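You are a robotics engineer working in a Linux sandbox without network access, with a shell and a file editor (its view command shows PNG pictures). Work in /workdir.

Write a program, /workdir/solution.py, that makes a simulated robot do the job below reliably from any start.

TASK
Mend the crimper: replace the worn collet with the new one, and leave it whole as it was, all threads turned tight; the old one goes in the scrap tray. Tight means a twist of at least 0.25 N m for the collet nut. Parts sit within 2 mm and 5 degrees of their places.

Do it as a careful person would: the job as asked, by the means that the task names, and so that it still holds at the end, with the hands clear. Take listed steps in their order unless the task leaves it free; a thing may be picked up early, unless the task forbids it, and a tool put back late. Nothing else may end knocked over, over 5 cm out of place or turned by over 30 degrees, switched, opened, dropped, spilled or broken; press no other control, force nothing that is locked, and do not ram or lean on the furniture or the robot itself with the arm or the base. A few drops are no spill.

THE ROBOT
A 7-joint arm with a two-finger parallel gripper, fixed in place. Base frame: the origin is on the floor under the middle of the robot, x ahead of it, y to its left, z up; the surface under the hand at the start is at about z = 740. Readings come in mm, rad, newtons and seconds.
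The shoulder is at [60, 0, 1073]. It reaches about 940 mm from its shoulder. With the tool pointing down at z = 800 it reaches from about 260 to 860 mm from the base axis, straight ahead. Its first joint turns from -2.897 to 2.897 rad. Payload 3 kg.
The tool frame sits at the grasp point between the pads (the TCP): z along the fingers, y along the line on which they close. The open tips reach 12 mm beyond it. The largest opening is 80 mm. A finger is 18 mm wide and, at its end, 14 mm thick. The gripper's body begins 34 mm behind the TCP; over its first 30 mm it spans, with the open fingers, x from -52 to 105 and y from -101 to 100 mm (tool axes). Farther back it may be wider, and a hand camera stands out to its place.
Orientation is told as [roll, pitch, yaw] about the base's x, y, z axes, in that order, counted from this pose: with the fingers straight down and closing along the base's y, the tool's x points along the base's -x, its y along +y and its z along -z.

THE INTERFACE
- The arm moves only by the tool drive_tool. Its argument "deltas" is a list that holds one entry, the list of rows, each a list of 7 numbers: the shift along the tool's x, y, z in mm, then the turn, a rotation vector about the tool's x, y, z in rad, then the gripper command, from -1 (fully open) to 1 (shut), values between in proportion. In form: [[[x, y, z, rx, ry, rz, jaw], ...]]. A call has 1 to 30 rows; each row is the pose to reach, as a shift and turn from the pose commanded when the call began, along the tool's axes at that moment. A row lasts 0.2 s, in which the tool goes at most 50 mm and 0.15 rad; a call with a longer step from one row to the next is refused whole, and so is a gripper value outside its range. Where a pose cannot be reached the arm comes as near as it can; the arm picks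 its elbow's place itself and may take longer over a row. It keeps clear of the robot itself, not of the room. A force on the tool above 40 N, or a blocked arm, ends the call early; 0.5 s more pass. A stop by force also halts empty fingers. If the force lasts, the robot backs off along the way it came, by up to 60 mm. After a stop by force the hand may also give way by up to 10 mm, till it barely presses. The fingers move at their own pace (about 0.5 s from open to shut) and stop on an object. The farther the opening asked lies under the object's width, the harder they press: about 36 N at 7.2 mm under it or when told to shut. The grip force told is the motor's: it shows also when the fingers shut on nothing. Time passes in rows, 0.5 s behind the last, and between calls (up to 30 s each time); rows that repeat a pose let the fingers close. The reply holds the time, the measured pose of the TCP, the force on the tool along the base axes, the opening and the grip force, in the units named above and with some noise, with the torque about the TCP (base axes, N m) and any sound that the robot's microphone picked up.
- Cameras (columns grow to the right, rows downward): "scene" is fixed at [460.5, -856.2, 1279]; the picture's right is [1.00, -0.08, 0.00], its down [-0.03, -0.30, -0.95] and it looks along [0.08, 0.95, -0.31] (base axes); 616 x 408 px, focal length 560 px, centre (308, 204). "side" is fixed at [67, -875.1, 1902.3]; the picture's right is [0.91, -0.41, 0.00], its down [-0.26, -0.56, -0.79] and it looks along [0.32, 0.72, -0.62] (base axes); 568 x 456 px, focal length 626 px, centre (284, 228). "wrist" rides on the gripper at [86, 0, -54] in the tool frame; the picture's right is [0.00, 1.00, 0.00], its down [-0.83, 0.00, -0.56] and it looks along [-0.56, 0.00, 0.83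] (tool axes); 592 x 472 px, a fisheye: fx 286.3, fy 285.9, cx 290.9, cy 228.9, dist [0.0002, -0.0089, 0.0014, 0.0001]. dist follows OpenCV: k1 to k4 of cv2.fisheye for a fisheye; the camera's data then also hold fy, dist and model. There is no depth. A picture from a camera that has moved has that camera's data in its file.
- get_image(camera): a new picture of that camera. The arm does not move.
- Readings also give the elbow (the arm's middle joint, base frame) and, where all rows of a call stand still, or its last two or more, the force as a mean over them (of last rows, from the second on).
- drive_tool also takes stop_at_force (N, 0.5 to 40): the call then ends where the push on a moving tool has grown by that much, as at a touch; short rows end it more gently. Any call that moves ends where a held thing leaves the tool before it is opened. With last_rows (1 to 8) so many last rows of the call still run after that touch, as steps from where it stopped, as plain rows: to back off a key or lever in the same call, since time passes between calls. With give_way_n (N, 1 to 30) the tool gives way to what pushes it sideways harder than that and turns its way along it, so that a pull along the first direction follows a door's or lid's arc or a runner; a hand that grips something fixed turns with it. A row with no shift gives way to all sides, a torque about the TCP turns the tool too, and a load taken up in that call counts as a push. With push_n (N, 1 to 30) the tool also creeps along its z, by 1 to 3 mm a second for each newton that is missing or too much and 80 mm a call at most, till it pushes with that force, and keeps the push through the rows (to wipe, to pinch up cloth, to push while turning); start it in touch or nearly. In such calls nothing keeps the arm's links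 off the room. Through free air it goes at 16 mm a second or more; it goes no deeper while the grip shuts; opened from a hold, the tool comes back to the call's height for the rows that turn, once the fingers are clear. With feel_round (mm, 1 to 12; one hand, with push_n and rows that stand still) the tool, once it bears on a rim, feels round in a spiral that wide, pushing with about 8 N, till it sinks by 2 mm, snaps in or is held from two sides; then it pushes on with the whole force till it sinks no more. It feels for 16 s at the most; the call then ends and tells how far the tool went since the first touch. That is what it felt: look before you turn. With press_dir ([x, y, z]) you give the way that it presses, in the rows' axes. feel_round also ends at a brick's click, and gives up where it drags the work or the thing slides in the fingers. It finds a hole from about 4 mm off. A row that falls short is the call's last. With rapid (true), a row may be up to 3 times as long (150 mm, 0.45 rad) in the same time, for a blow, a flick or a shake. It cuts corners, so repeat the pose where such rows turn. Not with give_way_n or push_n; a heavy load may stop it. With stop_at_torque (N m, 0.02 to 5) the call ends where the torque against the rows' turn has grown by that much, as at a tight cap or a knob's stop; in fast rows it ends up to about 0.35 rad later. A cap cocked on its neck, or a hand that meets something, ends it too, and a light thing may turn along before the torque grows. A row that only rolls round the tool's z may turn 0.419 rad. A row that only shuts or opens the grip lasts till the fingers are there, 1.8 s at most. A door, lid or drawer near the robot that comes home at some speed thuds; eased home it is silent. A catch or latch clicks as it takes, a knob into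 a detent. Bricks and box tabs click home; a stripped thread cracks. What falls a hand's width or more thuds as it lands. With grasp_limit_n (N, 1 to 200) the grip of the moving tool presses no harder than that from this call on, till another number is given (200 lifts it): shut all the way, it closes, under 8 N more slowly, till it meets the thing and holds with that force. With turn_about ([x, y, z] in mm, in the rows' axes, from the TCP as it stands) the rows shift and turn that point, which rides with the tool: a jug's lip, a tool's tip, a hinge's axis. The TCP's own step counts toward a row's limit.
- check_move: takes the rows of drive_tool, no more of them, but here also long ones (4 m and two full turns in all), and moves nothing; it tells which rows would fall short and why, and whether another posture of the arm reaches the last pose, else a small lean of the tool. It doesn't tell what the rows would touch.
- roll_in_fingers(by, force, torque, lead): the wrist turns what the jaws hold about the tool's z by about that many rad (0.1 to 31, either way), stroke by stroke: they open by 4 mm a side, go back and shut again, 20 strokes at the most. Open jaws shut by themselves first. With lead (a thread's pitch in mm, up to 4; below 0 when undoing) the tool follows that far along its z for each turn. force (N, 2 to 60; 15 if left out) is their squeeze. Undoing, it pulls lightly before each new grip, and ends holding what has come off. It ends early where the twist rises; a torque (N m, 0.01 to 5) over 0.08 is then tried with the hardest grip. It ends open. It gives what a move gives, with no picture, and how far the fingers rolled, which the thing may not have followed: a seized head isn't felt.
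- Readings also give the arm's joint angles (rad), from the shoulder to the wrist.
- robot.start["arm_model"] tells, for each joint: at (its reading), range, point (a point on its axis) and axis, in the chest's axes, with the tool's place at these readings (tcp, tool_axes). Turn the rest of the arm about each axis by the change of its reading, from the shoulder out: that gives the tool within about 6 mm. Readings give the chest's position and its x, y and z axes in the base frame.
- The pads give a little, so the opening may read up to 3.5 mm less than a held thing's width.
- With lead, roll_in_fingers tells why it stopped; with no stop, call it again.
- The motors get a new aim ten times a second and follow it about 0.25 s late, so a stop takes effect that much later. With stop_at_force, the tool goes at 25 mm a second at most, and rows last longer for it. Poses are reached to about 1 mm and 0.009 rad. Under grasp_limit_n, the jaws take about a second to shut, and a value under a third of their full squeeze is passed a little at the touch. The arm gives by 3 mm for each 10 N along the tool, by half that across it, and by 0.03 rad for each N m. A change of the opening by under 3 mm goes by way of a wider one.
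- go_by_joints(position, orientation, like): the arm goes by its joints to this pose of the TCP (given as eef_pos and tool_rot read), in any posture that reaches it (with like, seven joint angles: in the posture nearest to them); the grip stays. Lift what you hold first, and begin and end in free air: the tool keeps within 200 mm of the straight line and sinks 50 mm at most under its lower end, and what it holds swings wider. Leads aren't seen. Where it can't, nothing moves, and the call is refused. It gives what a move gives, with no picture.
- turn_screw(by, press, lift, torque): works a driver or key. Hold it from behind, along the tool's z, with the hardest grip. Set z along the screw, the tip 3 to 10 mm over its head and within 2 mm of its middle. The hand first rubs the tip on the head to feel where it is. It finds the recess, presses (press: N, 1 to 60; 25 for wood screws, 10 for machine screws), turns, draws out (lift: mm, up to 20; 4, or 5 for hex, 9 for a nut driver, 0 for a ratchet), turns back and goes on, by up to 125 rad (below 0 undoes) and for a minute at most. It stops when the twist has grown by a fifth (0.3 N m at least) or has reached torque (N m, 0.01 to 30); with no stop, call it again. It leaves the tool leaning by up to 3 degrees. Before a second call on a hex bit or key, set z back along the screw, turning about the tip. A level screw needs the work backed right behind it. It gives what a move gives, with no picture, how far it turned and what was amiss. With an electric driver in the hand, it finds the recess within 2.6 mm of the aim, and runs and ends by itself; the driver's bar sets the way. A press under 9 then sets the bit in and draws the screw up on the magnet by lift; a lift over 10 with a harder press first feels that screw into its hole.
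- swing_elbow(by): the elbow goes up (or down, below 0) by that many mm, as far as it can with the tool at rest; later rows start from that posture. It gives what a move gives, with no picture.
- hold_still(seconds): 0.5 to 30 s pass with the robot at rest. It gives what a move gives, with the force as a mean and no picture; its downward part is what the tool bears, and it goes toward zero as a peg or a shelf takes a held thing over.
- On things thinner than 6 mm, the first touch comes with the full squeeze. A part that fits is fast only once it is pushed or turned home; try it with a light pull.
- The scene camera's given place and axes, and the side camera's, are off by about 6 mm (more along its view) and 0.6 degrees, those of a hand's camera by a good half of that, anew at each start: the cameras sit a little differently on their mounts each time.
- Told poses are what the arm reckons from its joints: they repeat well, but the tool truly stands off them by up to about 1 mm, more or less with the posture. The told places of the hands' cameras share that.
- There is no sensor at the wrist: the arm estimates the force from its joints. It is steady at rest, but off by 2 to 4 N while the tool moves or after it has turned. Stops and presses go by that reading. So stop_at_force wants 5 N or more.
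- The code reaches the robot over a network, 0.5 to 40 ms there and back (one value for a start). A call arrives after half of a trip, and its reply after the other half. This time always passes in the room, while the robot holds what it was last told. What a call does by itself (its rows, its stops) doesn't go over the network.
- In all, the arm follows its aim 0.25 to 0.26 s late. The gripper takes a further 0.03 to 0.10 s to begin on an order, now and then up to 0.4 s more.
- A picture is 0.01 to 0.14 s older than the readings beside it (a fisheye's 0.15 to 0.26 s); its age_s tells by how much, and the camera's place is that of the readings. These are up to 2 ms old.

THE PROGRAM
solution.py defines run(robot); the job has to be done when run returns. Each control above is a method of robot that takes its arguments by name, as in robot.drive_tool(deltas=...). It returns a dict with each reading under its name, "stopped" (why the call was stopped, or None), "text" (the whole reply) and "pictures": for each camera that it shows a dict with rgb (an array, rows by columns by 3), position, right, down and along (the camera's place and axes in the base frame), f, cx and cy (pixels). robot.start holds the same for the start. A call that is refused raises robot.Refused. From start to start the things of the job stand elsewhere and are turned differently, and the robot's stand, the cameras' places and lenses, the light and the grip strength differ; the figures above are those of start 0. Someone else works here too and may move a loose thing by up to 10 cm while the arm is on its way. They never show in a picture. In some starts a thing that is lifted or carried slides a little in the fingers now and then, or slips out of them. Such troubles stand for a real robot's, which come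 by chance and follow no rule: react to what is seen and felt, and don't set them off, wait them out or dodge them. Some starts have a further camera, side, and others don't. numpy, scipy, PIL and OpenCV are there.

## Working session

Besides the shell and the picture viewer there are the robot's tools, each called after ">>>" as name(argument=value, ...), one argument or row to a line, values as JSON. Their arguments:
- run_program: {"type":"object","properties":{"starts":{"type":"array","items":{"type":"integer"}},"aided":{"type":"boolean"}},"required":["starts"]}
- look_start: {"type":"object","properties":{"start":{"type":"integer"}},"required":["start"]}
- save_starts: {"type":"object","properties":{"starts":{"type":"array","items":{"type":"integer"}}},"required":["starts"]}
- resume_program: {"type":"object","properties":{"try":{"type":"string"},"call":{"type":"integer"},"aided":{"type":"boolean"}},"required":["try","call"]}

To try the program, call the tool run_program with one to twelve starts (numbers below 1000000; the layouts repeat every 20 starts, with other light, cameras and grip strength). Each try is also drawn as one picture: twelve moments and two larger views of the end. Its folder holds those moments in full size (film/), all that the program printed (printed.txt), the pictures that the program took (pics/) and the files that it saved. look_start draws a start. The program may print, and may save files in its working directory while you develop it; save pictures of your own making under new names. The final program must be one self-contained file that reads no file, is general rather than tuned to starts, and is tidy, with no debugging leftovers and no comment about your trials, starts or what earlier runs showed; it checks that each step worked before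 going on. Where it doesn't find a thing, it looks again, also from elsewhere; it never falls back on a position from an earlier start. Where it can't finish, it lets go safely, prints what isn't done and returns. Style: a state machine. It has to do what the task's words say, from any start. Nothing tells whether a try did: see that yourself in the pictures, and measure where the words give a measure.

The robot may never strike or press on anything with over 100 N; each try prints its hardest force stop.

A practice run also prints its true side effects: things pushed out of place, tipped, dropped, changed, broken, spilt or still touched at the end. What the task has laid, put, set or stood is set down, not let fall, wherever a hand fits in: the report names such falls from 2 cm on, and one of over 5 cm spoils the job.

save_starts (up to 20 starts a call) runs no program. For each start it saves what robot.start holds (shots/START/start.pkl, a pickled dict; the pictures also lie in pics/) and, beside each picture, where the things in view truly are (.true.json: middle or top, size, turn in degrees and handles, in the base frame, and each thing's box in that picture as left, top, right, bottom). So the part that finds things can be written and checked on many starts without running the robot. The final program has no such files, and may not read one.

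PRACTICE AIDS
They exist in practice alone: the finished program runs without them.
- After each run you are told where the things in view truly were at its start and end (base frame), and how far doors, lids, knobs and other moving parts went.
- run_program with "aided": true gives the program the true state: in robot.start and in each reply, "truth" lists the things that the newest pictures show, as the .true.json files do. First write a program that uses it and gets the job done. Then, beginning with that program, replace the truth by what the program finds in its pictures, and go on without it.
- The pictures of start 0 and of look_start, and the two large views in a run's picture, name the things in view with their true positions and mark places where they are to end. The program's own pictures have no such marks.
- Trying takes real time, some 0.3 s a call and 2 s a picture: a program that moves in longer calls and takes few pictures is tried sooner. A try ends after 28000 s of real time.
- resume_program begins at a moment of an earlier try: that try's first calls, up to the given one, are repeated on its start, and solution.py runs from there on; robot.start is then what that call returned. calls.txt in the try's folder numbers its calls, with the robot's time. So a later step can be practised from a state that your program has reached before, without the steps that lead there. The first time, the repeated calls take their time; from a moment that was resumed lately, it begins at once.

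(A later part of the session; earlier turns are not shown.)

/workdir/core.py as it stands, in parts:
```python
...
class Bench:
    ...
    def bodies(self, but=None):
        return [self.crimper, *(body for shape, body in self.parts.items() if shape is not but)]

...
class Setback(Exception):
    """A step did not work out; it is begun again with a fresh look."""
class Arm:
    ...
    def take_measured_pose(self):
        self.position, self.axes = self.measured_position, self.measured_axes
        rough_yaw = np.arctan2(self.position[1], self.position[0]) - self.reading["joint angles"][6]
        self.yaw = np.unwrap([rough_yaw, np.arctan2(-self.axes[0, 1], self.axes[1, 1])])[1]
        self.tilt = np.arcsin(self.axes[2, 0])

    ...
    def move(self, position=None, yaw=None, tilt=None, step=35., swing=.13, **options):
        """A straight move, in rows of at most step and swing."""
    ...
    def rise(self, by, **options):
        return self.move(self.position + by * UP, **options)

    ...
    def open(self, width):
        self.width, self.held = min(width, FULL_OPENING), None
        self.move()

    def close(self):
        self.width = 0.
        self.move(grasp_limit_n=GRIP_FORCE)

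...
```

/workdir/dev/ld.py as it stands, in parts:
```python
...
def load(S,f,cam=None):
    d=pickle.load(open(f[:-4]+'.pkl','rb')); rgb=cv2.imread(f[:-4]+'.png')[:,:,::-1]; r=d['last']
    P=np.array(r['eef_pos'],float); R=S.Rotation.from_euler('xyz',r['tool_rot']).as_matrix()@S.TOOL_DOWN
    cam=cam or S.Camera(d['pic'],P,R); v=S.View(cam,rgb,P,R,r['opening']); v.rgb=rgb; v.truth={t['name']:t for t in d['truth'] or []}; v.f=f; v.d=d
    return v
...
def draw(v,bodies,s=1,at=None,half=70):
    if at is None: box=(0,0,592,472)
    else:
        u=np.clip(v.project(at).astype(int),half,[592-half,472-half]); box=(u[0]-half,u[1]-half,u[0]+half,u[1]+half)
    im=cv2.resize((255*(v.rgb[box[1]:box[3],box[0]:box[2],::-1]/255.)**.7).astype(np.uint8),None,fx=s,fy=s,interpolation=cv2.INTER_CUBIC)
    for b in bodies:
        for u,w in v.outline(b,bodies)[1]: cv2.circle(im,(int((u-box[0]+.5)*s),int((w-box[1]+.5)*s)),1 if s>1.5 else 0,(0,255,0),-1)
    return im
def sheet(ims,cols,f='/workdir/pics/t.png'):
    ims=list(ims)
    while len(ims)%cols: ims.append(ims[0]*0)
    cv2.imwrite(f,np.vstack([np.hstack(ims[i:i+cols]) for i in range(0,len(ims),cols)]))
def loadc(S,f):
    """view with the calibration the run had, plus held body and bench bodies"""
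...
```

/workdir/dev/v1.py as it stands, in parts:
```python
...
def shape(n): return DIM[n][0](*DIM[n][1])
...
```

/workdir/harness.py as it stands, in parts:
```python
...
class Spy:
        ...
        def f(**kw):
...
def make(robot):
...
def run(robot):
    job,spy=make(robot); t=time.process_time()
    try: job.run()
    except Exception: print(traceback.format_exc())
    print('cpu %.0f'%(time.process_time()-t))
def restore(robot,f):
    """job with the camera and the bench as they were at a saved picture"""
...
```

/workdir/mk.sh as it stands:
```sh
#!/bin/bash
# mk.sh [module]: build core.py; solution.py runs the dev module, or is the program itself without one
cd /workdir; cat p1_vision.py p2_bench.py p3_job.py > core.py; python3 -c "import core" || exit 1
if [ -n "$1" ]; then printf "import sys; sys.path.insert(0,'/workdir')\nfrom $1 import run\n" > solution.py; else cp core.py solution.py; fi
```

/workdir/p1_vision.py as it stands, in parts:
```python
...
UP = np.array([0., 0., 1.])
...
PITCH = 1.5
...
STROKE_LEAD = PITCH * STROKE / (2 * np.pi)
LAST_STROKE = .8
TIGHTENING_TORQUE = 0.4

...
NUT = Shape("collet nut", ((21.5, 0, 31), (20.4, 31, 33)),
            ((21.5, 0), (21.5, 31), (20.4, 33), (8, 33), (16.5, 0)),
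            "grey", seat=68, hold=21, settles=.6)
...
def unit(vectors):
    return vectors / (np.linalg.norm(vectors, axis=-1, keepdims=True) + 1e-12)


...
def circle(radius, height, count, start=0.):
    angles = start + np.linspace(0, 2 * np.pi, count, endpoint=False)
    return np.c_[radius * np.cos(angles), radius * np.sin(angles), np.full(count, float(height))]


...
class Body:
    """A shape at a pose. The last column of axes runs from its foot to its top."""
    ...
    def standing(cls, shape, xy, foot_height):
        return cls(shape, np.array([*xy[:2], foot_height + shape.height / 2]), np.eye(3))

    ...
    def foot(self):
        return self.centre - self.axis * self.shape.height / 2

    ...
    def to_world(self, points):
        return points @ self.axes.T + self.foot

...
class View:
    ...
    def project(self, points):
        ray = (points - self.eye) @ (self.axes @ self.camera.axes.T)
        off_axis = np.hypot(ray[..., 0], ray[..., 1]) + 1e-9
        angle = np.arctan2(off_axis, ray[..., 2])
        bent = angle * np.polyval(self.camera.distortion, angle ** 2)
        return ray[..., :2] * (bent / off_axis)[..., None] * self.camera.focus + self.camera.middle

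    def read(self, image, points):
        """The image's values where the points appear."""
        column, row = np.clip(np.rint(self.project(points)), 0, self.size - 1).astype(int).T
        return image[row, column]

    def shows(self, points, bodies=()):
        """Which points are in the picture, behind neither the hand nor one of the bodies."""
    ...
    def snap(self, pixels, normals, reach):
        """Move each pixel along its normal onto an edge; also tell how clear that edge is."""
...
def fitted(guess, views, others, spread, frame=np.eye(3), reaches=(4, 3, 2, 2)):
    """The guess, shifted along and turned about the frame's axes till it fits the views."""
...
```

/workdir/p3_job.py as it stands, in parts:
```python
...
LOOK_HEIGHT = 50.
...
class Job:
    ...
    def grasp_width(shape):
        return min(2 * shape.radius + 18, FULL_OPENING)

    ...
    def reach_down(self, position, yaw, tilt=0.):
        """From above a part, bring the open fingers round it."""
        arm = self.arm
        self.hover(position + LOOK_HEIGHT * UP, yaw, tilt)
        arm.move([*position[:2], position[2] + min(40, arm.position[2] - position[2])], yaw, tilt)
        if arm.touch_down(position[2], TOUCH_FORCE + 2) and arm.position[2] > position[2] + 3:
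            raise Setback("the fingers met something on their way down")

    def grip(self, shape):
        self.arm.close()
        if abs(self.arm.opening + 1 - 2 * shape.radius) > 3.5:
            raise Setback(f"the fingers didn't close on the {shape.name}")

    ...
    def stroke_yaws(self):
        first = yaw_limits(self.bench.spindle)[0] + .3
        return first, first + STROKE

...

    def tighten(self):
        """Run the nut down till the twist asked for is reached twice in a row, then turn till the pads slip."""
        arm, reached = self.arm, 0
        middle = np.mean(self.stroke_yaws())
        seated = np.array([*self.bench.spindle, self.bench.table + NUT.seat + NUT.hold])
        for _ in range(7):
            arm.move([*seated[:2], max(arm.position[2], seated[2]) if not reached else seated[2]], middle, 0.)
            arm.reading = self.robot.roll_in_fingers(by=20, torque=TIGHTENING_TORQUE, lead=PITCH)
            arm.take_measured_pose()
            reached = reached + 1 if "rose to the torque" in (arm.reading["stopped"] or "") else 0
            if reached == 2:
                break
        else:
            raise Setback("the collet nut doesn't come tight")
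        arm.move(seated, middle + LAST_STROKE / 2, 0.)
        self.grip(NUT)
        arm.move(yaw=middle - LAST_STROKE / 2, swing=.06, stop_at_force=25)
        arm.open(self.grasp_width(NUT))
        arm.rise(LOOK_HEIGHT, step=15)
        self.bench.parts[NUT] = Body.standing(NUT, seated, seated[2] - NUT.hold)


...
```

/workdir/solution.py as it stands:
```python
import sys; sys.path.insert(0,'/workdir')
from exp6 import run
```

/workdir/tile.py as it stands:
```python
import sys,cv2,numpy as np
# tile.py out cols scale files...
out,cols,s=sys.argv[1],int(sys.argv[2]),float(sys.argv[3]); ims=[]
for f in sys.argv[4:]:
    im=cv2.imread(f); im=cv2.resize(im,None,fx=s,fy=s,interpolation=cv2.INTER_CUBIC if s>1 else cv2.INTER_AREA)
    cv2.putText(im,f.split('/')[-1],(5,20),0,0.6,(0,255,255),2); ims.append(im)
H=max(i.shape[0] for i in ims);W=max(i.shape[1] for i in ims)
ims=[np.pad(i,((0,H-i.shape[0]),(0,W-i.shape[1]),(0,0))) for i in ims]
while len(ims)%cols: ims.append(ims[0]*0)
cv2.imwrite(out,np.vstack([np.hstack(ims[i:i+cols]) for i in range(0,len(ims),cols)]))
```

```bash
cd /workdir && cat > exp7.py <<'E'
from harness import *
def run(robot):
    job,spy=restore(robot,'/workdir/runs/018_start1/x_014_locate.pkl'); arm=job.arm; b=job.bench
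    P=np.array([*b.spindle,b.table+S.NUT.seat+S.NUT.hold])
    def yaw():
        r=robot.get_image(camera='wrist'); return {x['name']:x for x in r['truth']}['collet nut']['yaw']
    arm.width=61; job.reach_down(P,0)
    for F in (8,12,16,20,24,28,34,200,200,200):
        a=.3 if F<200 else .8
        arm.move(P,a); arm.width=0.; arm.move(grasp_limit_n=F); arm.move(); g=arm.reading['grip_force']; T=[]
        try:
            for y in np.linspace(a,-a,7)[1:]: arm.move(yaw=y,swing=.06); T.append(arm.reading['wrist_torque'][2])
        except S.Setback as e: print(str(e)[:80])
        arm.open(61); print(F,g,yaw(),'T %.2f'%np.mean(T[1:]))
    T=[]; arm.move(P,.8)
    for y in np.linspace(.8,-.8,13)[1:]: arm.move(yaw=y,swing=.06); T.append(arm.reading['wrist_torque'][2])
    print('open T %.2f'%np.mean(T[1:]))
    arm.rise(50)
E
./mk.sh exp7
```

```text
(no output)
```

>>> resume_program(
  try="018_start1",
  call=54,
  aided=true,
)

```text
start 1: the program ran to its end; ended at 224 s after 123 calls; force stops 3, the hardest at 40 N; side effects: none; picture: runs/022_start1/film.png
truly, at the start (base frame, mm): new collet middle [549.0, 162.0, 759.0], turned -130.0 degrees; collet nut middle [510.0, 270.0, 824.0], turned -90.0 degrees; finger guard middle [510.0, 270.0, 819.0], turned -90.0 degrees; worn collet middle [510.0, 270.0, 820.0], turned -90.0 degrees; scrap top [580.0, 425.0, 744.0], turned -90.0 degrees
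truly, at the end (base frame, mm): new collet middle [549.0, 162.0, 759.0], turned -130.0 degrees; thrust ring middle [510.0, 270.0, 831.0], turned -91.0 degrees; collet nut middle [510.0, 270.0, 824.0], turned -113.0 degrees; finger guard middle [365.0, 269.0, 769.0], turned -90.0 degrees; worn collet middle [510.0, 270.0, 820.0], turned -91.0 degrees; scrap top [580.0, 425.0, 744.0], turned -90.0 degrees; scrap tray middle [580.0, 425.0, 755.0], turned -90.0 degrees; leaflet middle [806.0, 194.0, 873.0], turned -90.0 degrees; red plug middle [509.0, -18.0, 746.0], turned -90.0 degrees; red air hose middle [393.0, -60.0, 743.0]; red plug middle [509.0, -102.0, 746.0], turned -90.0 degrees; green plug middle [509.0, -158.0, 746.0], turned -90.0 degrees
8 11.3 -96.0 T 0.13
12 11.8 -97.0 T 0.15
16 12.8 -98.0 T 0.19
20 17.2 -101.0 T 0.26
24 21.0 -104.0 T 0.15
28 26.1 -105.0 T 0.35
34 34.1 -107.0 T 0.60
    !  stopped in row 6: the force on the tool passed its limit at 40 N (the readings are from af [508.9, 270.2, 829.2] o 42.2 t 176.6
the arm was stopped in row 6: the force on the tool passed its limit at 40 N (th
200 42.7 -110.0 T 0.29
    !  stopped in row 3: the force on the tool passed its limit at 40 N (the readings are from af [508.9, 270.1, 828.7] o 42.7 t 189.9
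the arm was stopped in row 3: the force on the tool passed its limit at 40 N (th
200 43.5 -111.0 T 0.55
    !  stopped in row 4: the force on the tool passed its limit at 40 N (the readings are from af [510.8, 269.6, 828.7] o 42.8 t 203.4
the arm was stopped in row 4: the force on the tool passed its limit at 40 N (th
200 42.5 -113.0 T 0.53
open T 0.03
```

```bash
cd /workdir && python3 - <<'E'
s=open('p3_job.py').read()
i=s.index('    def tighten(self):'); j=s.index('def run(robot):')
s=s[:i]+'''    def firm_twist(self, position, yaw):
        """Turn the seated nut on with a firm grip; the mean twist read while the pads slip on it."""
        arm, twists = self.arm, []
        arm.move(position, yaw + .4, 0.)
        self.grip(NUT)
        while len(twists) < 8 and arm.move(yaw=arm.yaw - .1, swing=.06, stop_at_force=30):
            twists.append(arm.reading["wrist_torque"][2])
        arm.open(self.grasp_width(NUT))
        return np.mean(twists[1:]) if len(twists) > 3 else 0.

    def tighten(self):
        """Run the nut down till the twist rises, then make sure of that twist with a stroke of its own."""
        arm, bench = self.arm, self.bench
        yaw = np.mean(self.stroke_yaws())
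        seated = Body.standing(NUT, bench.spindle, bench.table + NUT.seat)
        position = seated.foot + NUT.hold * UP
        for _ in range(8):
            arm.move([*position[:2], max(arm.position[2], position[2])], yaw, 0.)
            arm.reading = self.robot.roll_in_fingers(by=20, torque=TIGHTENING_TORQUE, lead=PITCH)
            arm.take_measured_pose()
            if "rose to the torque" in (arm.reading["stopped"] or ""):
                twist = self.firm_twist(position, yaw)
                print(f"Twist on the collet nut: {twist:.2f} N m")
                if twist > 1.2 * TIGHT:
                    bench.parts[NUT] = seated
                    arm.rise(LOOK_HEIGHT, step=15)
                    return
        raise Setback("the collet nut doesn't come tight")


'''+s[j:]
open('p3_job.py','w').write(s)
s=open('p1_vision.py').read()
s=s.replace('''LAST_STROKE = .8
''','''TIGHT = 0.25           # N m
''')
open('p1_vision.py','w').write(s)
s=open('harness.py').read()
s=s.replace("""    print('cpu %.0f'%(time.process_time()-t))""","""    sys.stdout.flush()""").replace("""def run(robot):
    job,spy=make(robot); t=time.process_time()
    try: job.run()
    except Exception: print(traceback.format_exc())
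""","""class Tee:
    def __init__(s): s.f=open('log.txt','w'); s.o=sys.stdout
    def write(s,t): s.f.write(t)
    def flush(s): s.f.flush()
def logged(fn):
    tee=sys.stdout=Tee(); t=time.process_time()
    try: fn()
    except Exception: print('CRASH',traceback.format_exc())
    sys.stdout=tee.o; tee.f.close()
    for l in open('log.txt'):
        if l.startswith(('Setback','Not done','CRASH','Twist','BREAK')) or 'thud' in l or 'crack' in l: print(l.rstrip()[:150])
    print('cpu %.0f'%(time.process_time()-t))
def run(robot):
    job,spy=make(robot); logged(job.run)
""")
open('harness.py','w').write(s)
E
./mk.sh harness
```

```text
(no output)
```

>>> run_program(
  starts=[0,2,3,4,5,6],
  aided=true,
)

```text
start 0: the program ran to its end; ended at 521 s after 309 calls; force stops 0; side effects: none; picture: runs/023_start0/film.png
truly, at the start (base frame, mm): new collet middle [517.0, 241.0, 759.0], turned 42.0 degrees; collet nut middle [610.0, 320.0, 824.0], turned -90.0 degrees; finger guard middle [610.0, 320.0, 819.0], turned -90.0 degrees; scrap top [643.0, 145.0, 744.0], turned 95.0 degrees; scrap tray middle [643.0, 145.0, 755.0], turned 95.0 degrees
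truly, at the end (base frame, mm): new collet middle [610.0, 320.0, 820.0], turned -15.0 degrees; collet nut middle [610.0, 320.0, 824.0], turned -142.0 degrees; finger guard middle [610.0, 320.0, 819.0], turned -90.0 degrees; worn collet middle [646.0, 118.0, 763.0], turned -127.0 degrees; scrap top [638.0, 135.0, 744.0], turned 93.0 degrees; scrap tray middle [638.0, 135.0, 755.0], turned 93.0 degrees; red plug middle [609.0, 32.0, 746.0], turned -90.0 degrees; leaflet middle [870.0, 232.0, 873.0], turned -80.0 degrees; red air hose middle [493.0, -10.0, 743.0]; red plug middle [609.0, -52.0, 746.0], turned -90.0 degrees
Twist on the collet nut: 0.43 N m
cpu 13

start 2: the program ran to its end; ended at 494 s after 392 calls; force stops 0; side effects: none; picture: runs/023_start2/film.png
truly, at the start (base frame, mm): new collet middle [702.0, 270.0, 759.0], turned 87.0 degrees; collet nut middle [560.0, 370.0, 824.0], turned -90.0 degrees; finger guard middle [560.0, 370.0, 819.0], turned -90.0 degrees; worn collet middle [560.0, 370.0, 820.0], turned -90.0 degrees; scrap top [584.0, 217.0, 744.0], turned 10.0 degrees
truly, at the end (base frame, mm): new collet middle [746.0, 327.0, 750.0], turned 171.0 degrees; thrust ring middle [508.0, 501.0, 746.0], turned -136.0 degrees; collet nut middle [427.0, 459.0, 756.0], turned 54.0 degrees; finger guard middle [448.0, 240.0, 769.0], turned -90.0 degrees; worn collet middle [606.0, 220.0, 763.0], turned -79.0 degrees; scrap top [584.0, 217.0, 744.0], turned 10.0 degrees; leaflet middle [908.0, 315.0, 873.0], turned -95.0 degrees; scrap tray middle [584.0, 217.0, 755.0], turned 10.0 degrees; red plug middle [559.0, 82.0, 746.0], turned -90.0 degrees; red plug middle [559.0, -2.0, 746.0], turned -90.0 degrees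; red air hose middle [443.0, 40.0, 743.0]
Setback (put the worn collet in the scrap tray): no place was found to set the part down
Setback (put the worn collet in the scrap tray): no place was found to set the part down
Setback (fit the new collet): the new collet slipped out of the fingers
Setback (fit the new collet): the fingers met something on their way down
Setback (fit the new collet): the fingers met something on their way down
Setback (fit the new collet): the fingers met something on their way down
Setback (fit the new collet): the fingers met something on their way down
Setback (fit the new collet): the fingers met something on their way down
Not done: fit the new collet; fit the thrust ring; screw the collet nut on and tighten it; fit the finger guard; check the finished job
cpu 24

start 3: the program ran to its end; ended at 549 s after 313 calls; force stops 0; side effects: none; picture: runs/023_start3/film.png
truly, at the start (base frame, mm): new collet middle [739.0, 295.0, 759.0], turned -81.0 degrees; collet nut middle [610.0, 320.0, 824.0], turned -90.0 degrees; finger guard middle [610.0, 320.0, 819.0], turned -90.0 degrees; scrap top [680.0, 475.0, 744.0], turned -90.0 degrees
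truly, at the end (base frame, mm): new collet middle [610.0, 320.0, 820.0], turned -102.0 degrees; collet nut middle [610.0, 320.0, 824.0], turned -86.0 degrees; finger guard middle [610.0, 320.0, 819.0], turned -90.0 degrees; worn collet middle [687.0, 478.0, 763.0], turned -84.0 degrees; scrap top [680.0, 475.0, 744.0], turned -90.0 degrees; scrap tray middle [680.0, 475.0, 755.0], turned -90.0 degrees; red plug middle [609.0, 32.0, 746.0], turned -90.0 degrees; red air hose middle [493.0, -10.0, 743.0]; leaflet middle [913.0, 308.0, 873.0], turned -98.0 degrees; red plug middle [609.0, -52.0, 746.0], turned -90.0 degrees
    ! thud stopped in row 14: the held thing left the tool; the commanded pose is now the measured on [476.8, 296.3, 873.8] o 0.0 t 163.8
Setback (take off the collet nut): the collet nut slipped out of the fingers
Twist on the collet nut: 0.41 N m
cpu 17

start 4: the program ran to its end; ended at 517 s after 334 calls; force stops 0; side effects: none; picture: runs/023_start4/film.png
truly, at the start (base frame, mm): new collet middle [496.0, 69.0, 759.0], turned -113.0 degrees; collet nut middle [510.0, 170.0, 824.0], turned -90.0 degrees; finger guard middle [510.0, 170.0, 819.0], turned -90.0 degrees; scrap top [580.0, 325.0, 744.0], turned -90.0 degrees
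truly, at the end (base frame, mm): new collet middle [510.0, 170.0, 820.0], turned -170.0 degrees; collet nut middle [510.0, 170.0, 824.0], turned -126.0 degrees; finger guard middle [510.0, 170.0, 819.0], turned -90.0 degrees; worn collet middle [584.0, 323.0, 763.0], turned -56.0 degrees; scrap top [580.0, 325.0, 744.0], turned -90.0 degrees; scrap tray middle [580.0, 325.0, 755.0], turned -90.0 degrees; red plug middle [509.0, -118.0, 746.0], turned -90.0 degrees; leaflet middle [787.0, 99.0, 873.0], turned -93.0 degrees; red air hose middle [393.0, -160.0, 743.0]; red plug middle [509.0, -202.0, 746.0], turned -90.0 degrees
Twist on the collet nut: 0.48 N m
cpu 15

start 5: the program ran to its end; ended at 608 s after 458 calls; force stops 0; side effects: none; picture: runs/023_start5/film.png
truly, at the start (base frame, mm): new collet middle [681.0, 55.0, 759.0], turned 170.0 degrees; collet nut middle [660.0, 170.0, 824.0], turned -90.0 degrees; finger guard middle [660.0, 170.0, 819.0], turned -90.0 degrees; scrap top [730.0, 325.0, 744.0], turned -90.0 degrees; red air hose middle [543.0, -160.0, 743.0]; green air hose middle [543.0, -300.0, 743.0]; red plug middle [659.0, -118.0, 746.0], turned -90.0 degrees; red plug middle [659.0, -202.0, 746.0], turned -90.0 degrees
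truly, at the end (base frame, mm): new collet middle [681.0, 55.0, 759.0], turned 170.0 degrees; thrust ring middle [578.0, 298.0, 746.0], turned -113.0 degrees; collet nut middle [599.0, 31.0, 756.0], turned 141.0 degrees; finger guard middle [515.0, 168.0, 769.0], turned -90.0 degrees; worn collet middle [651.0, -35.0, 759.0], turned -89.0 degrees; scrap top [730.0, 325.0, 744.0], turned -90.0 degrees; red plug middle [659.0, -118.0, 746.0], turned -90.0 degrees; red air hose middle [543.0, -160.0, 743.0]; red plug middle [659.0, -202.0, 746.0], turned -90.0 degrees; green plug middle [659.0, -258.0, 746.0], turned -90.0 degrees; green air hose middle [543.0, -300.0, 743.0]; leaflet middle [939.0, 91.0, 873.0], turned -89.0 degrees; green plug middle [659.0, -342.0, 746.0], turned -90.0 degrees; scrap tray middle [730.0, 325.0, 755.0], turned -90.0 degrees
Setback (put the worn collet in the scrap tray): no place was found to set the part down
Setback (put the worn collet in the scrap tray): no place was found to set the part down
Setback (put the worn collet in the scrap tray): no place was found to set the part down
Setback (put the worn collet in the scrap tray): no place was found to set the part down
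Setback (put the worn collet in the scrap tray): no place was found to set the part down
Setback (put the worn collet in the scrap tray): no place was found to set the part down
Not done: put the worn collet in the scrap tray; fit the new collet; fit the thrust ring; screw the collet nut on and tighten it; fit the finger guard
cpu 26

start 6: the program ran to its end; ended at 500 s after 309 calls; force stops 1, the hardest at 40 N; side effects: none; picture: runs/023_start6/film.png
truly, at the start (base frame, mm): new collet middle [363.0, 389.0, 759.0], turned -66.0 degrees; collet nut middle [510.0, 320.0, 824.0], turned -90.0 degrees; finger guard middle [510.0, 320.0, 819.0], turned -90.0 degrees; scrap top [580.0, 475.0, 744.0], turned -90.0 degrees; scrap tray middle [580.0, 475.0, 755.0], turned -90.0 degrees
truly, at the end (base frame, mm): new collet middle [510.0, 320.0, 820.0], turned -32.0 degrees; collet nut middle [510.0, 320.0, 824.0], turned -132.0 degrees; finger guard middle [510.0, 320.0, 819.0], turned -90.0 degrees; worn collet middle [578.0, 482.0, 763.0], turned 2.0 degrees; scrap top [580.0, 475.0, 744.0], turned -90.0 degrees; scrap tray middle [580.0, 475.0, 755.0], turned -90.0 degrees; red plug middle [509.0, 32.0, 746.0], turned -90.0 degrees; red air hose middle [393.0, -10.0, 743.0]; leaflet middle [799.0, 329.0, 873.0], turned -88.0 degrees; red plug middle [509.0, -52.0, 746.0], turned -90.0 degrees
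Twist on the collet nut: 0.43 N m
cpu 14
```

```bash
cd /workdir/runs; echo; grep -A9 "take off the thrust ring" 023_start0/log.txt | cut -c1-140; echo; grep -A60 "Done: take off the thrust ring" 023_start2/log.txt | grep -v " hold " | cut -c1-140; echo; grep -B1 -A1 '!' 023_start6/log.txt | cut -c1-170; echo; grep -A8 slipped 023_start3/log.txt | cut -c1-140
cd ../dev; cat > f2.py <<'E'
from ld import *; import core as S
for run in sys.argv[1:]:
  print(run); prev=None
  for f in sorted(glob.glob(f'/workdir/runs/{run}/x_*pkl')):
    d=pickle.load(open(f,'rb')); t={x['name']:x for x in d['truth']}.get('scrap top'); b=d['bench']
    cur=(b and b['tray'] and (tuple(b['tray'][0][:2].round()),round(np.degrees(b['tray'][1]))), t and (t['centre'][:2],t['yaw']))
    if t and cur!=prev: print(' ',f.split('/')[-1],str(cur).replace('np.float64','')); prev=cur
E
python3 f2.py 023_start0 023_start5 | head -30
```

```text
Done: take off the thrust ring
  #20 locate worn collet [610.08 320.06 818.19] lean 0.00 0.66 err [ 0.08  0.06 -1.81] true tilt 0
    take [-0.02  0.    9.21] [ 0.  0. -1.] o 19.0 yaw 0.00 tilt 0.00
  #21 hold [1.02 0.14 7.47] 0.022 0.60 err [-0.15  1.33  0.34] true tilt 0
  #22 hold [ 0.26  0.13 10.64] 0.020 0.66 err [-0.2   0.42 -0.34] true tilt 1
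  #23 hold [ 0.28  0.15 10.66] 0.020 0.66 err [ 0.2   0.85 -0.15] true tilt 1
    touch True foot [650.27 125.35 743.85] lean 0.00 yaw -0.80 tilt 0.02 t 220.4
  #24 locate worn collet [645.58 118.92 762.82] lean 0.00 0.57 err [-0.42  0.92 -0.18] true tilt 0
Done: put the worn collet in the scrap tray
  #26 locate new collet [516.18 241.21 758.79] lean 0.00 0.69 err [-0.82  0.21 -0.21] true tilt 0

Done: take off the thrust ring
  #20 locate worn collet [559.29 369.75 820.54] lean 0.00 0.59 err [-0.71 -0.25  0.54] true tilt 0
    take [-0.37  0.    8.56] [-0. -0. -1.] o 18.8 yaw 0.00 tilt 0.00
Setback (put the worn collet in the scrap tray): no place was found to set the part down
    touch True foot [433.27 368.34 740.46] lean 0.00 yaw 0.80 tilt 0.00 t 252.5
  #31 locate worn collet [433.58 368.33 759.09] lean 0.00 0.78 err [0.58 0.33 0.09] true tilt 0
    take [-0.04  0.    8.61] [ 0.01 -0.   -1.  ] o 18.8 yaw 0.80 tilt 0.00
Setback (put the worn collet in the scrap tray): no place was found to set the part down
    touch True foot [433.27 368.78 739.74] lean 0.00 yaw 0.80 tilt 0.01 t 307.8
  #43 locate worn collet [432.93 368.63 759.09] lean 0.00 0.79 err [-0.07 -0.37  0.09] true tilt 0
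    take [-0.54  0.    9.21] [ 0. -0. -1.] o 18.8 yaw 0.80 tilt 0.00
    touch True foot [607.08 220.06 743.57] lean 0.00 yaw -0.00 tilt -0.00 t 359.5
  #54 locate worn collet [605.68 220.15 763.13] lean 0.00 0.64 err [-0.32  0.15  0.13] true tilt 0
Done: put the worn collet in the scrap tray
  #56 locate new collet [701.95 269.6  759.13] lean 0.00 0.77 err [-0.05 -0.4   0.13] true tilt 0
    take [-2.48  0.    8.42] [ 0.3  -0.   -0.95] o 18.6 yaw 3.00 tilt 0.30
    !  stopped in row 21: the held thing left the tool; the commanded pose is now the measured on [590.5, 348.5, 856.2] o 0.0 t 386.1
Setback (fit the new collet): the new collet slipped out of the fingers
  #60 inspect [459.71 257.02 750.  ] [-1.    0.03  0.04] False
  #62 inspect [747.28 328.71 750.44] [ 0.26 -0.96  0.08] 0.58
  #62 search new collet [746.66 327.47 749.41] [-0.15 -0.99  0.01] err [ 0.66  0.47 -0.59] true tilt 90
  #63 locate new collet [747.1  327.32 749.41] lean 1.56 0.64 err [ 1.1   0.32 -0.59] true tilt 90
  #64 locate new collet [746.79 327.26 749.4 ] lean 1.56 0.64 err [ 0.79  0.26 -0.6 ] true tilt 90
    TOUCH empty [746.58 325.85 779.9 ] 753.6249376806084
Setback (fit the new collet): the fingers met something on their way down
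  #65 locate new collet [746.57 327.31 749.38] lean 1.56 0.64 err [ 0.57  0.31 -0.62] true tilt 90
  #66 locate new collet [746.61 327.73 749.35] lean 1.56 0.67 err [ 0.61  0.73 -0.65] true tilt 90
    TOUCH empty [746.46 326.74 771.7 ] 752.7257789967125
Setback (fit the new collet): the fingers met something on their way down
  #67 locate new collet [746.51 327.41 749.33] lean 1.56 0.67 err [ 0.51  0.41 -0.67] true tilt 90
  #68 locate new collet [746.54 327.39 749.31] lean 1.56 0.68 err [ 0.54  0.39 -0.69] true tilt 90
    TOUCH empty [746.4 326.4 769.3] 752.6981257546626
Setback (fit the new collet): the fingers met something on their way down
  #69 locate new collet [746.6  327.98 749.28] lean 1.56 0.68 err [ 0.6   0.98 -0.72] true tilt 90
  #70 locate new collet [746.63 327.88 749.25] lean 1.56 0.66 err [ 0.63  0.88 -0.75] true tilt 90
    TOUCH empty [746.47 326.89 768.  ] 752.6301882927162
Setback (fit the new collet): the fingers met something on their way down
  #71 locate new collet [746.56 327.82 749.22] lean 1.56 0.69 err [ 0.56  0.82 -0.78] true tilt 90
  #72 locate new collet [746.52 327.74 749.19] lean 1.56 0.69 err [ 0.52  0.74 -0.81] true tilt 90
    TOUCH empty [746.7  328.92 762.4 ] 753.0110425490268
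Setback (fit the new collet): the fingers met something on their way down
Not done: fit the new collet; fit the thrust ring; screw the collet nut on and tighten it; fit the finger guard; check the finished job

    take [-0.28  0.   12.97] [-0.  0. -1.] o 58.3 yaw 0.00 tilt 0.00
    ! pop  [509.7, 320.5, 886.2] o 58.3 t 52.1
  #12 hold [-0.24  0.14 12.65] -0.006 0.86 err [-0.86  0.74 -0.15] true tilt 0
--
  #18 hold [-1.01 -0.04  7.17] -0.032 0.64 err [ 0.87  0.28 -1.06] true tilt 0
    !  stopped in row 6: the force on the tool passed its limit at 40 N (the readings are from af [406.4, 157.3, 752.2] o 29.1 t 187.4
    touch True foot [407.21 157.62 739.04] lean 0.03 yaw 0.40 tilt -0.00 t 187.4
--
  #36 hold [-0.25  0.12 12.81] -0.003 0.82 err [ 0.12  0.32 -0.41] true tilt 0
    ! snap stopped in row 18: the force on the tool changed by as much as was asked; the commanded po [509.6, 320.2, 831.8] o 58.3 t 479.5
    touch True foot [509.76 320.36 789.99] lean 0.00 yaw 0.00 tilt -0.00 t 479.5

Setback (take off the collet nut): the collet nut slipped out of the fingers
  #18 inspect [511.74 390.92 757.02] [-0.02 -0.    1.  ] 0.69
  #18 search collet nut [511.51 391.1  756.35] [ 0. -0.  1.] err [0.51 1.1  0.35] true tilt 0
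  #19 locate collet nut [511.79 391.07 756.44] lean 0.00 0.67 err [0.79 1.07 0.44] true tilt 0
  #20 locate collet nut [511.72 391.04 756.53] lean 0.00 0.67 err [0.72 1.04 0.53] true tilt 0
Done: take off the collet nut
  #21 locate thrust ring [611.24 320.63 829.02] lean 0.00 0.89 err [ 1.24  0.63 -1.98] true tilt 0
    take [0.54 0.   7.88] [ 0.  0. -1.] o 29.2 yaw 0.00 tilt 0.00
  #22 hold [ 0.15 -0.01  7.33] -0.000 0.82 err [ 2.14  0.92 -1.13] true tilt 1
023_start0
023_start5
```

```bash
cd /workdir && python3 tile.py pics/t.png 3 0.85 runs/023_start0/x_021_*.png runs/023_start0/x_024_*.png runs/023_start5/x_021_*.png runs/023_start2/x_062_*.png runs/023_start2/x_064_*.png runs/023_start2/x_072_*.png && echo ok
```

```text
ok
```

View /workdir/pics/t.png

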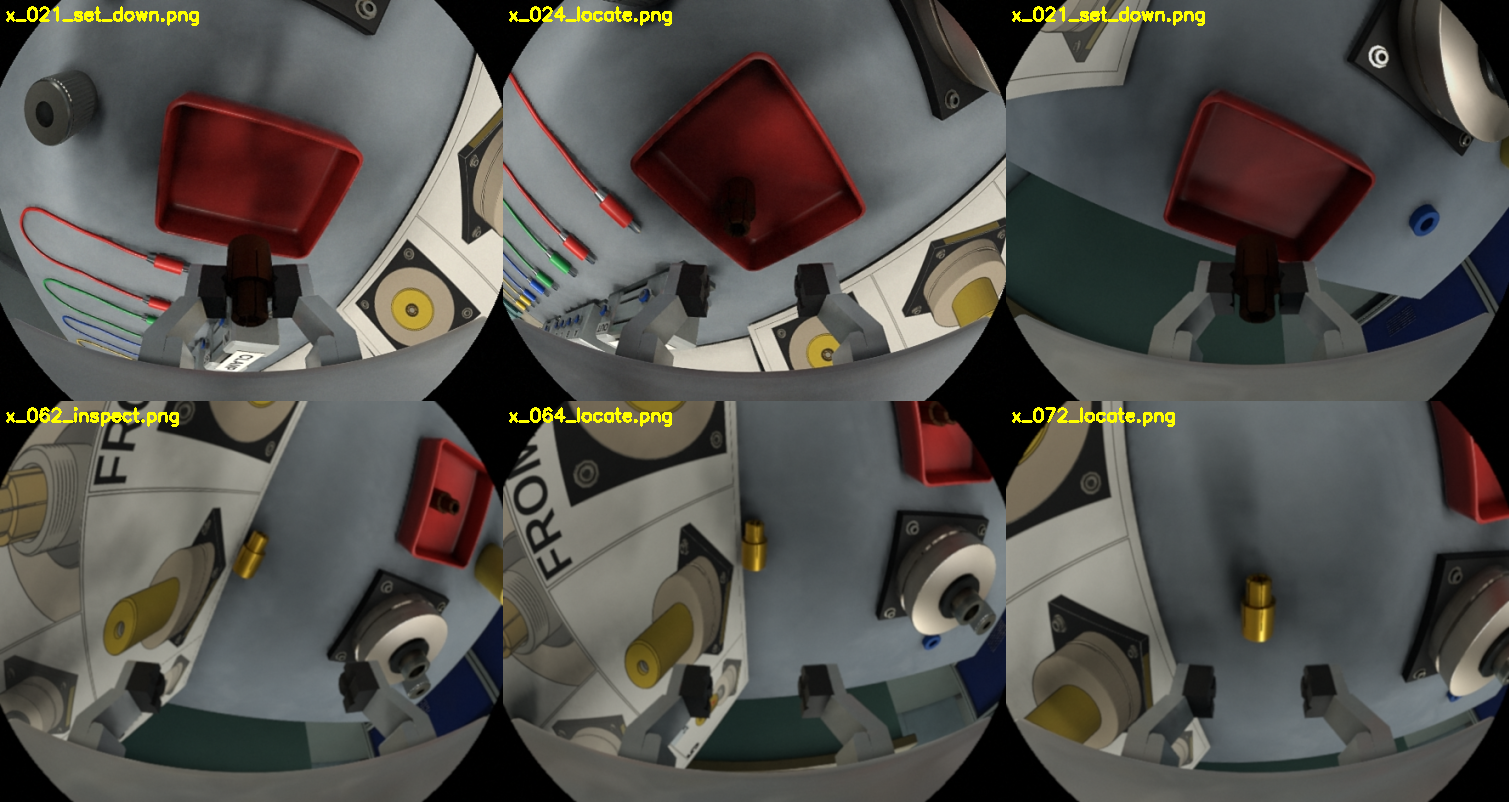

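```bash
cd /workdir/dev && cat > f3.py <<'E'
from ld import *; import core as S
ims=[]
for run,items in (('023_start4',((14,S.NUT),(17,S.RING),(19,S.RING),(18,S.RING))),('023_start3',((21,S.RING),(19,S.NUT)))):
  for n,sh in items:
    v=loadc(S,glob.glob(f'/workdir/runs/{run}/x_{n:03d}_*png')[0]); t=v.truth[sh.name]; c=np.array(t['centre']); cr=v.bodies[0]
    if np.linalg.norm(c[:2]-cr.centre[:2])<3: b=S.Body.standing(sh,cr.centre,cr.foot[2]+sh.seat)
    elif v.load: b=v.load
    else: b=S.Body.standing(sh,c,cr.foot[2])
    print(run,n,t['centre'],t['size'],t['foot_top_z'],cr.foot)
    ims+= [draw(v,[],3,b.centre,60),draw(v,[b],3,b.centre,60)]
sheet(ims,4)
E
python3 f3.py
```

```text
023_start4 14 [510.0, 170.0, 824.0] [43.0, 43.0, 33.0] [808.0, 841.0] [509.23 169.32 738.81]
023_start4 17 [510.0, 170.0, 831.0] [30.0, 30.0, 12.0] [825.0, 837.0] [509.23 169.32 738.81]
023_start4 19 [424.0, 299.0, 814.0] [30.0, 30.0, 12.0] [807.0, 822.0] [509.23 169.32 738.81]
023_start4 18 [427.0, 298.0, 810.0] [30.0, 30.0, 12.0] [804.0, 816.0] [509.23 169.32 738.81]
023_start3 21 [610.0, 320.0, 831.0] [30.0, 30.0, 12.0] [825.0, 837.0] [610.53 320.64 740.16]
023_start3 19 [511.0, 390.0, 756.0] [43.0, 43.0, 33.0] [740.0, 773.0] [610.53 320.64 740.16]
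```

View /workdir/pics/t.png

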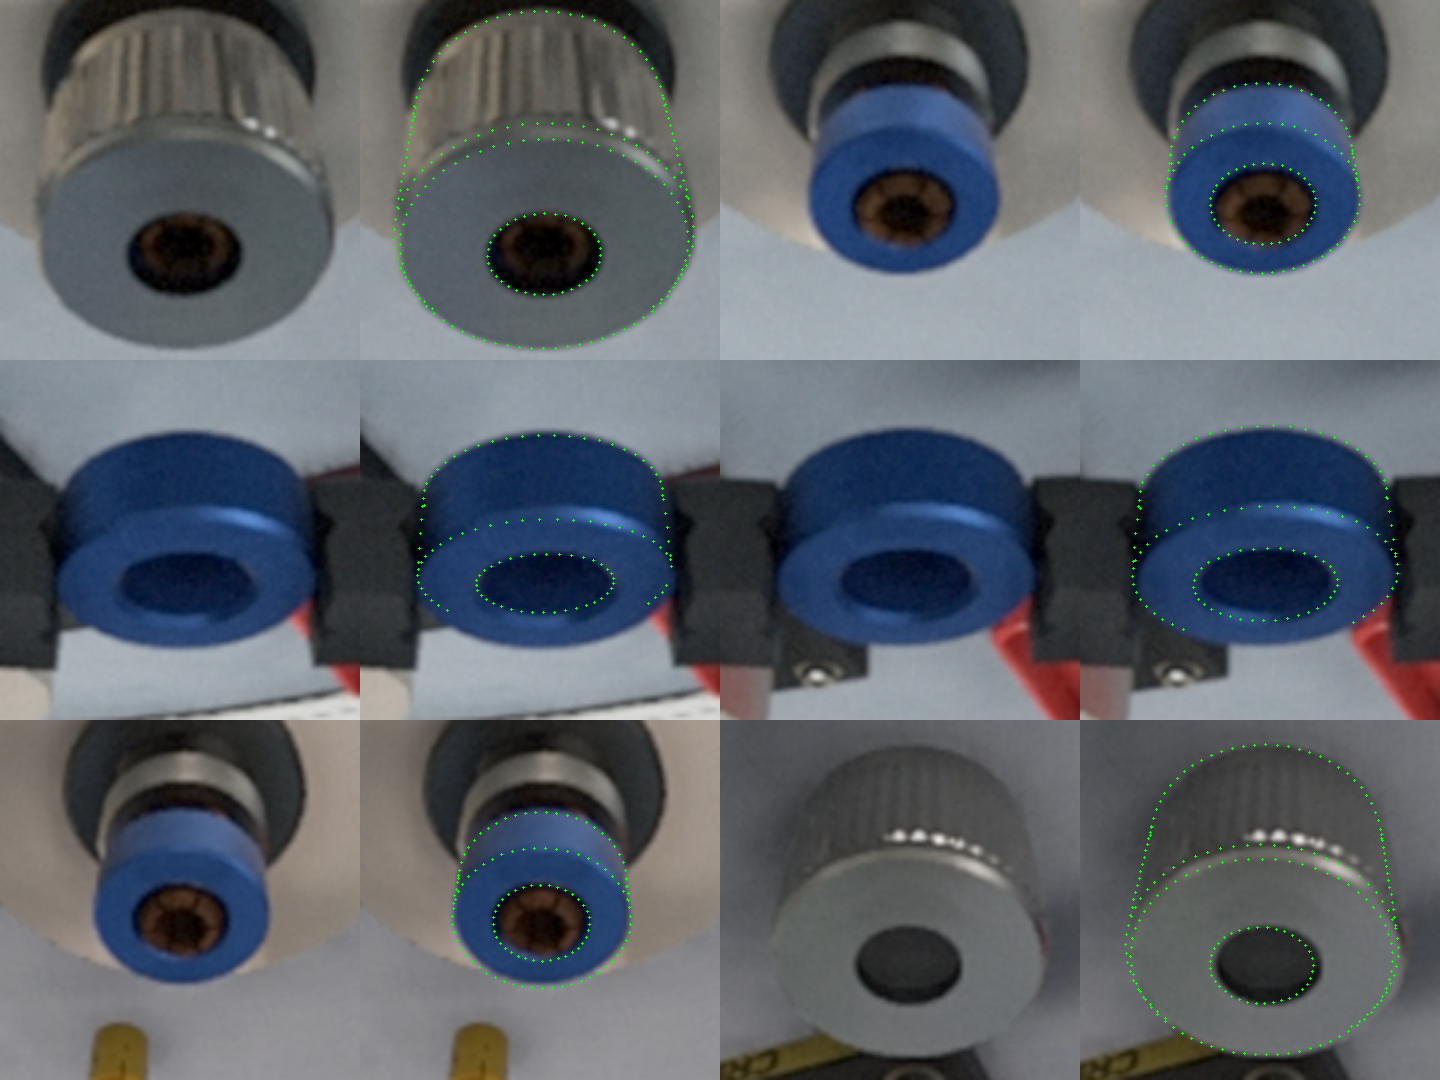

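```bash
cd /workdir/dev && cat > f4.py <<'E'
from ld import *; import core as S
from dataclasses import replace
from scipy.optimize import least_squares
def rim_pts(sh,rims,eye_local):
    out=[]
    for r,h in rims: out.append(S.circle(r,h,48))
    return np.vstack(out)
def go(sh,rims,drums,fixed):
    sh=replace(sh,rims=rims,drums=drums); data=[]
    for f in sorted(glob.glob('/workdir/runs/02[3]_*/x_*_locate.png')+glob.glob('/workdir/runs/018_*/x_*_locate.png')):
        d=pickle.load(open(f[:-4]+'.pkl','rb')); t={x['name']:x for x in d['truth']}.get(sh.name)
        if not t or t['tilt']>1 or np.linalg.norm(np.array(t['centre'][:2])-d['last']['eef_pos'][:2])>5: continue
        if abs(d['last']['eef_pos'][2]-(t['foot_top_z'][0]+sh.hold+50))>4: continue
        v=loadc(S,f); cr=v.bodies[0]; z=t['foot_top_z'][0]
        if z not in (740,740+sh.seat): continue
        b=S.Body.standing(sh,t['centre'],cr.foot[2]+z-740-.5*(sh.name=='collet nut' and z>750)); b=S.fitted(b,[v],[cr],(2,2,.01,1e-4,1e-4,1e-4)); data.append((v,b,cr))
    R=np.array(rims,float)
    for it in range(4):
        A=[];y=[];W=[]; n=len(R)
        for k,(v,b,cr) in enumerate(data):
            b.shape=replace(sh,rims=tuple(map(tuple,R)),drums=tuple((min(dr[0],dr[0]),dr[1],dr[2]) for dr in drums))
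            for i,(r,h) in enumerate(R):
                L=S.circle(r,h,60); rad=S.circle(1,0,60); P=b.to_world(L); ok=v.shows(P+.4*rad,[b,cr]) if r>9 else v.shows(P,[b,cr])
                if not ok.any(): continue
                P,rad=P[ok],rad[ok]; px=v.project(P); al=S.unit(v.project(P+.1*np.cross(S.UP,rad))-px); N=al[:,::-1]*[1,-1]
                e,c=v.snap(px,N,2); J=lambda d:((v.project(P+.01*d)-px)*N).sum(1)/.01
                a=np.zeros((len(P),2*n+2*len(data))); a[:,2*i]=J(rad); a[:,2*i+1]=J(S.UP); a[:,2*n+2*k]=J(np.eye(3)[0]); a[:,2*n+2*k+1]=J(np.eye(3)[1])
                r_=((e-px)*N).sum(1); A.append(a); y.append(r_); W.append(c/(1+(r_/.8)**2))
        A=np.vstack(A);y=np.concatenate(y);W=np.concatenate(W); pr=np.ones(A.shape[1])*.5; pr[1:2*n:2]=20
        for i in fixed: pr[2*i+1]=1e8
        x=np.linalg.solve(A.T@(A*W[:,None])+np.diag(pr),A.T@(W*y)); R+=x[:2*n].reshape(-1,2)
        for k,(v,b,cr) in enumerate(data): b.centre=b.centre+[*x[2*n+2*k:2*n+2*k+2],0]
    print(sh.name,len(data),R.tolist() and np.round(R,2).tolist(),'rms %.2f'%np.sqrt((W*y*y).sum()/W.sum()),'clear',[round(W[A[:,2*i]!=0].mean(),2) if (A[:,2*i]!=0).any() else None for i in range(n)])
    print('   xy err',np.mean([b.centre[:2]-v.truth[sh.name]['centre'][:2] for v,b,cr in data],0))
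go(S.RING,((14.8,.7),(14.6,11.6),(7.6,12)),((14.6,0,11.6),),[2])
go(S.NUT,((21.5,0),(21.5,31),(20.4,33),(8,33)),((21.3,0,31),(20.2,31,33)),[3])
go(S.GUARD,((29.3,0),(29.3,55.6),(27.5,58),(8.7,58)),((29.2,0,55.6),(27.4,55.6,58)),[3])
go(S.NEW,((9.9,.6),(9.9,24),(6.9,36.7),(4.1,38)),((9.8,0,24),(6.8,24,37)),[3])
E
python3 f4.py; cd ../runs; for r in 023_start{0,3,4,6}; do head -1 $r/log.txt | cut -c1-40; grep "touch True" $r/log.txt | awk '{printf "%s ", $6}'; echo; done
```

```text
thrust ring 13 [[15.04, 0.43], [14.84, 11.07], [7.97, 12.0]] rms 0.39 clear [np.float64(0.77), np.float64(0.74), np.float64(0.74)]
   xy err [-0.47  0.  ]
collet nut 42 [[21.77, 0.19], [21.57, 31.98], [20.54, 33.1], [8.17, 33.0]] rms 0.35 clear [np.float64(0.39), np.float64(0.44), np.float64(0.43), np.float64(0.68)]
   xy err [-0.06  0.05]
finger guard 29 [[29.51, 0.48], [29.38, 55.65], [27.43, 57.77], [8.75, 58.0]] rms 0.33 clear [np.float64(0.84), np.float64(0.74), np.float64(0.58), np.float64(0.9)]
   xy err [-0.15  0.11]
new collet 26 [[9.69, 1.08], [9.92, 24.29], [6.8, 37.07], [4.09, 38.0]] rms 0.52 clear [np.float64(0.83), np.float64(0.35), np.float64(0.53), np.float64(0.49)]
   xy err [-0.3  -0.09]
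  calibrated [609.63 320.23 739.81] [-1.
739.76] 739.93] 739.22] 743.85] 800.74] 823.82] 813.66] 790.06] 
  calibrated [610.53 320.64 740.16] [ 2.
739.97] 739.27] 745.13] 800.9 825.34] 813.66] 790.08] 
  calibrated [509.23 169.32 738.81] [-1.
739.3 739.69] 737.15] 743.06] 800.23] 836.44] 836.08] 822.28] 812.65] 789.38] 
  calibrated [509.75 320.37 739.48] [ 2.
739.45] 740.07] 739.04] 743.3 800.28] 824.5 813.26] 789.99] 
```

```bash
cd /workdir/runs; sed -n 15,50p 023_start4/log.txt | cut -c1-130; grep -h " hold " 023_start*/log.txt | grep -v "tilt 0" | cut -c1-110
```

```text
  #16 locate collet nut [429.91  10.07 755.44] lean 0.00 0.67 err [-1.09  0.07 -0.56] true tilt 0
Done: take off the collet nut
  #17 locate thrust ring [509.56 169.52 829.67] lean 0.01 0.91 err [-0.44 -0.48 -1.33] true tilt 0
    take [-0.04  0.    7.93] [-0.01 -0.   -1.  ] o 29.1 yaw 0.00 tilt 0.00
  #18 hold [-2.99  0.11 10.71] -0.104 0.72 err [ 2.67 -1.66 -3.59] true tilt 0
  #19 hold [-2.99  0.15 10.72] -0.104 0.69 err [ 3.03 -1.73 -3.25] true tilt 6
    touch True foot [427.33 297.95 737.15] lean 0.00 yaw -0.40 tilt -0.10 t 194.7
  #20 locate thrust ring [423.18 299.29 744.76] lean 0.00 0.86 err [-0.82 -0.71 -1.24] true tilt 0
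Done: take off the thrust ring
  #21 locate worn collet [509.46 169.66 818.41] lean 0.00 0.67 err [-0.54 -0.34 -1.59] true tilt 0
    take [0.06 0.   9.69] [-0.  0. -1.] o 18.9 yaw 0.00 tilt 0.00
  #22 hold [-0.18  0.09  9.3 ] -0.004 0.62 err [-0.1  -0.38 -1.3 ] true tilt 0
  #25 hold [-0.17  0.11  9.24] -0.005 0.61 err [-0.13 -0.87 -0.54] true tilt 0
    touch True foot [584.29 322.14 743.06] lean 0.01 yaw 0.60 tilt 0.00 t 239.6
  #28 locate worn collet [584.38 321.89 761.8 ] lean 0.00 0.71 err [ 0.38 -1.11 -1.2 ] true tilt 0
Done: put the worn collet in the scrap tray
  #30 locate new collet [495.43  68.09 757.82] lean 0.00 0.70 err [-0.57 -0.91 -1.18] true tilt 0
    take [0.35 0.   8.78] [-0. -0. -1.] o 18.9 yaw 1.00 tilt 0.00
  #31 hold [0.3  0.06 8.47] -0.004 0.62 err [-0.3  -0.41 -0.97] true tilt 0
    touch True foot [509.53 168.91 800.23] lean 0.00 yaw 0.00 tilt -0.00 t 269.9
  #32 locate new collet [509.49 169.05 818.49] lean 0.00 0.65 err [-0.51 -0.95 -1.51] true tilt 0
Done: fit the new collet
  #33 locate thrust ring [423.78 299.53 744.71] lean 0.00 0.85 err [-0.22 -0.47 -1.29] true tilt 0
    take [-0.79  0.    7.89] [-0. -0. -1.] o 29.1 yaw -0.40 tilt 0.00
  #34 hold [-3.5   0.31  8.93] 0.041 0.74 err [ 2.22 -0.18 -2.42] true tilt 0
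    touch True foot [510.02 168.63 836.44] lean 0.00 yaw 0.00 tilt 0.04 t 295.2
  #35 hold [-3.37  0.35  8.88] 0.043 0.75 err [ 2.    0.16 -2.62] true tilt 1
    touch True foot [509.2  169.57 836.08] lean 0.00 yaw 0.00 tilt 0.04 t 301.8
    touch True foot [511.2  169.67 822.28] lean 0.00 yaw 0.00 tilt 0.04 t 307.7
  #36 locate thrust ring [510.91 169.64 826.97] lean 0.00 0.91 err [ 1.91 -0.36 -4.03] true tilt 0
Done: fit the thrust ring
  #37 locate collet nut [429.8    9.97 755.5 ] lean 0.00 0.69 err [-1.2  -0.03 -0.5 ] true tilt 0
    take [-0.3   0.    4.09] [-0.  0. -1.] o 42.9 yaw -0.00 tilt 0.00
  #38 hold [-0.11 -0.06  3.65] 0.001 0.77 err [-0.58 -0.85 -0.65] true tilt 0
    touch True foot [509.03 169.28 812.65] lean 0.00 yaw 0.00 tilt 0.00 t 334.5
  #39 locate collet nut [508.45 169.32 829.59] lean 0.00 0.77 err [-1.55 -0.68 -0.41] true tilt 0
  #22 hold [ 0.26  0.13 10.64] 0.020 0.66 err [-0.2   0.42 -0.34] true tilt 1
  #23 hold [ 0.28  0.15 10.66] 0.020 0.66 err [ 0.2   0.85 -0.15] true tilt 1
  #22 hold [ 0.15 -0.01  7.33] -0.000 0.82 err [ 2.14  0.92 -1.13] true tilt 1
  #29 hold [ 0.59  0.13 11.  ] -0.022 0.72 err [ 0.41  0.54 -0.49] true tilt 1
  #19 hold [-2.99  0.15 10.72] -0.104 0.69 err [ 3.03 -1.73 -3.25] true tilt 6
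  #35 hold [-3.37  0.35  8.88] 0.043 0.75 err [ 2.    0.16 -2.62] true tilt 1
  #26 hold [-0.65  0.05  8.78] 0.008 0.71 err [-0.25 -0.58  0.31] true tilt 1
```

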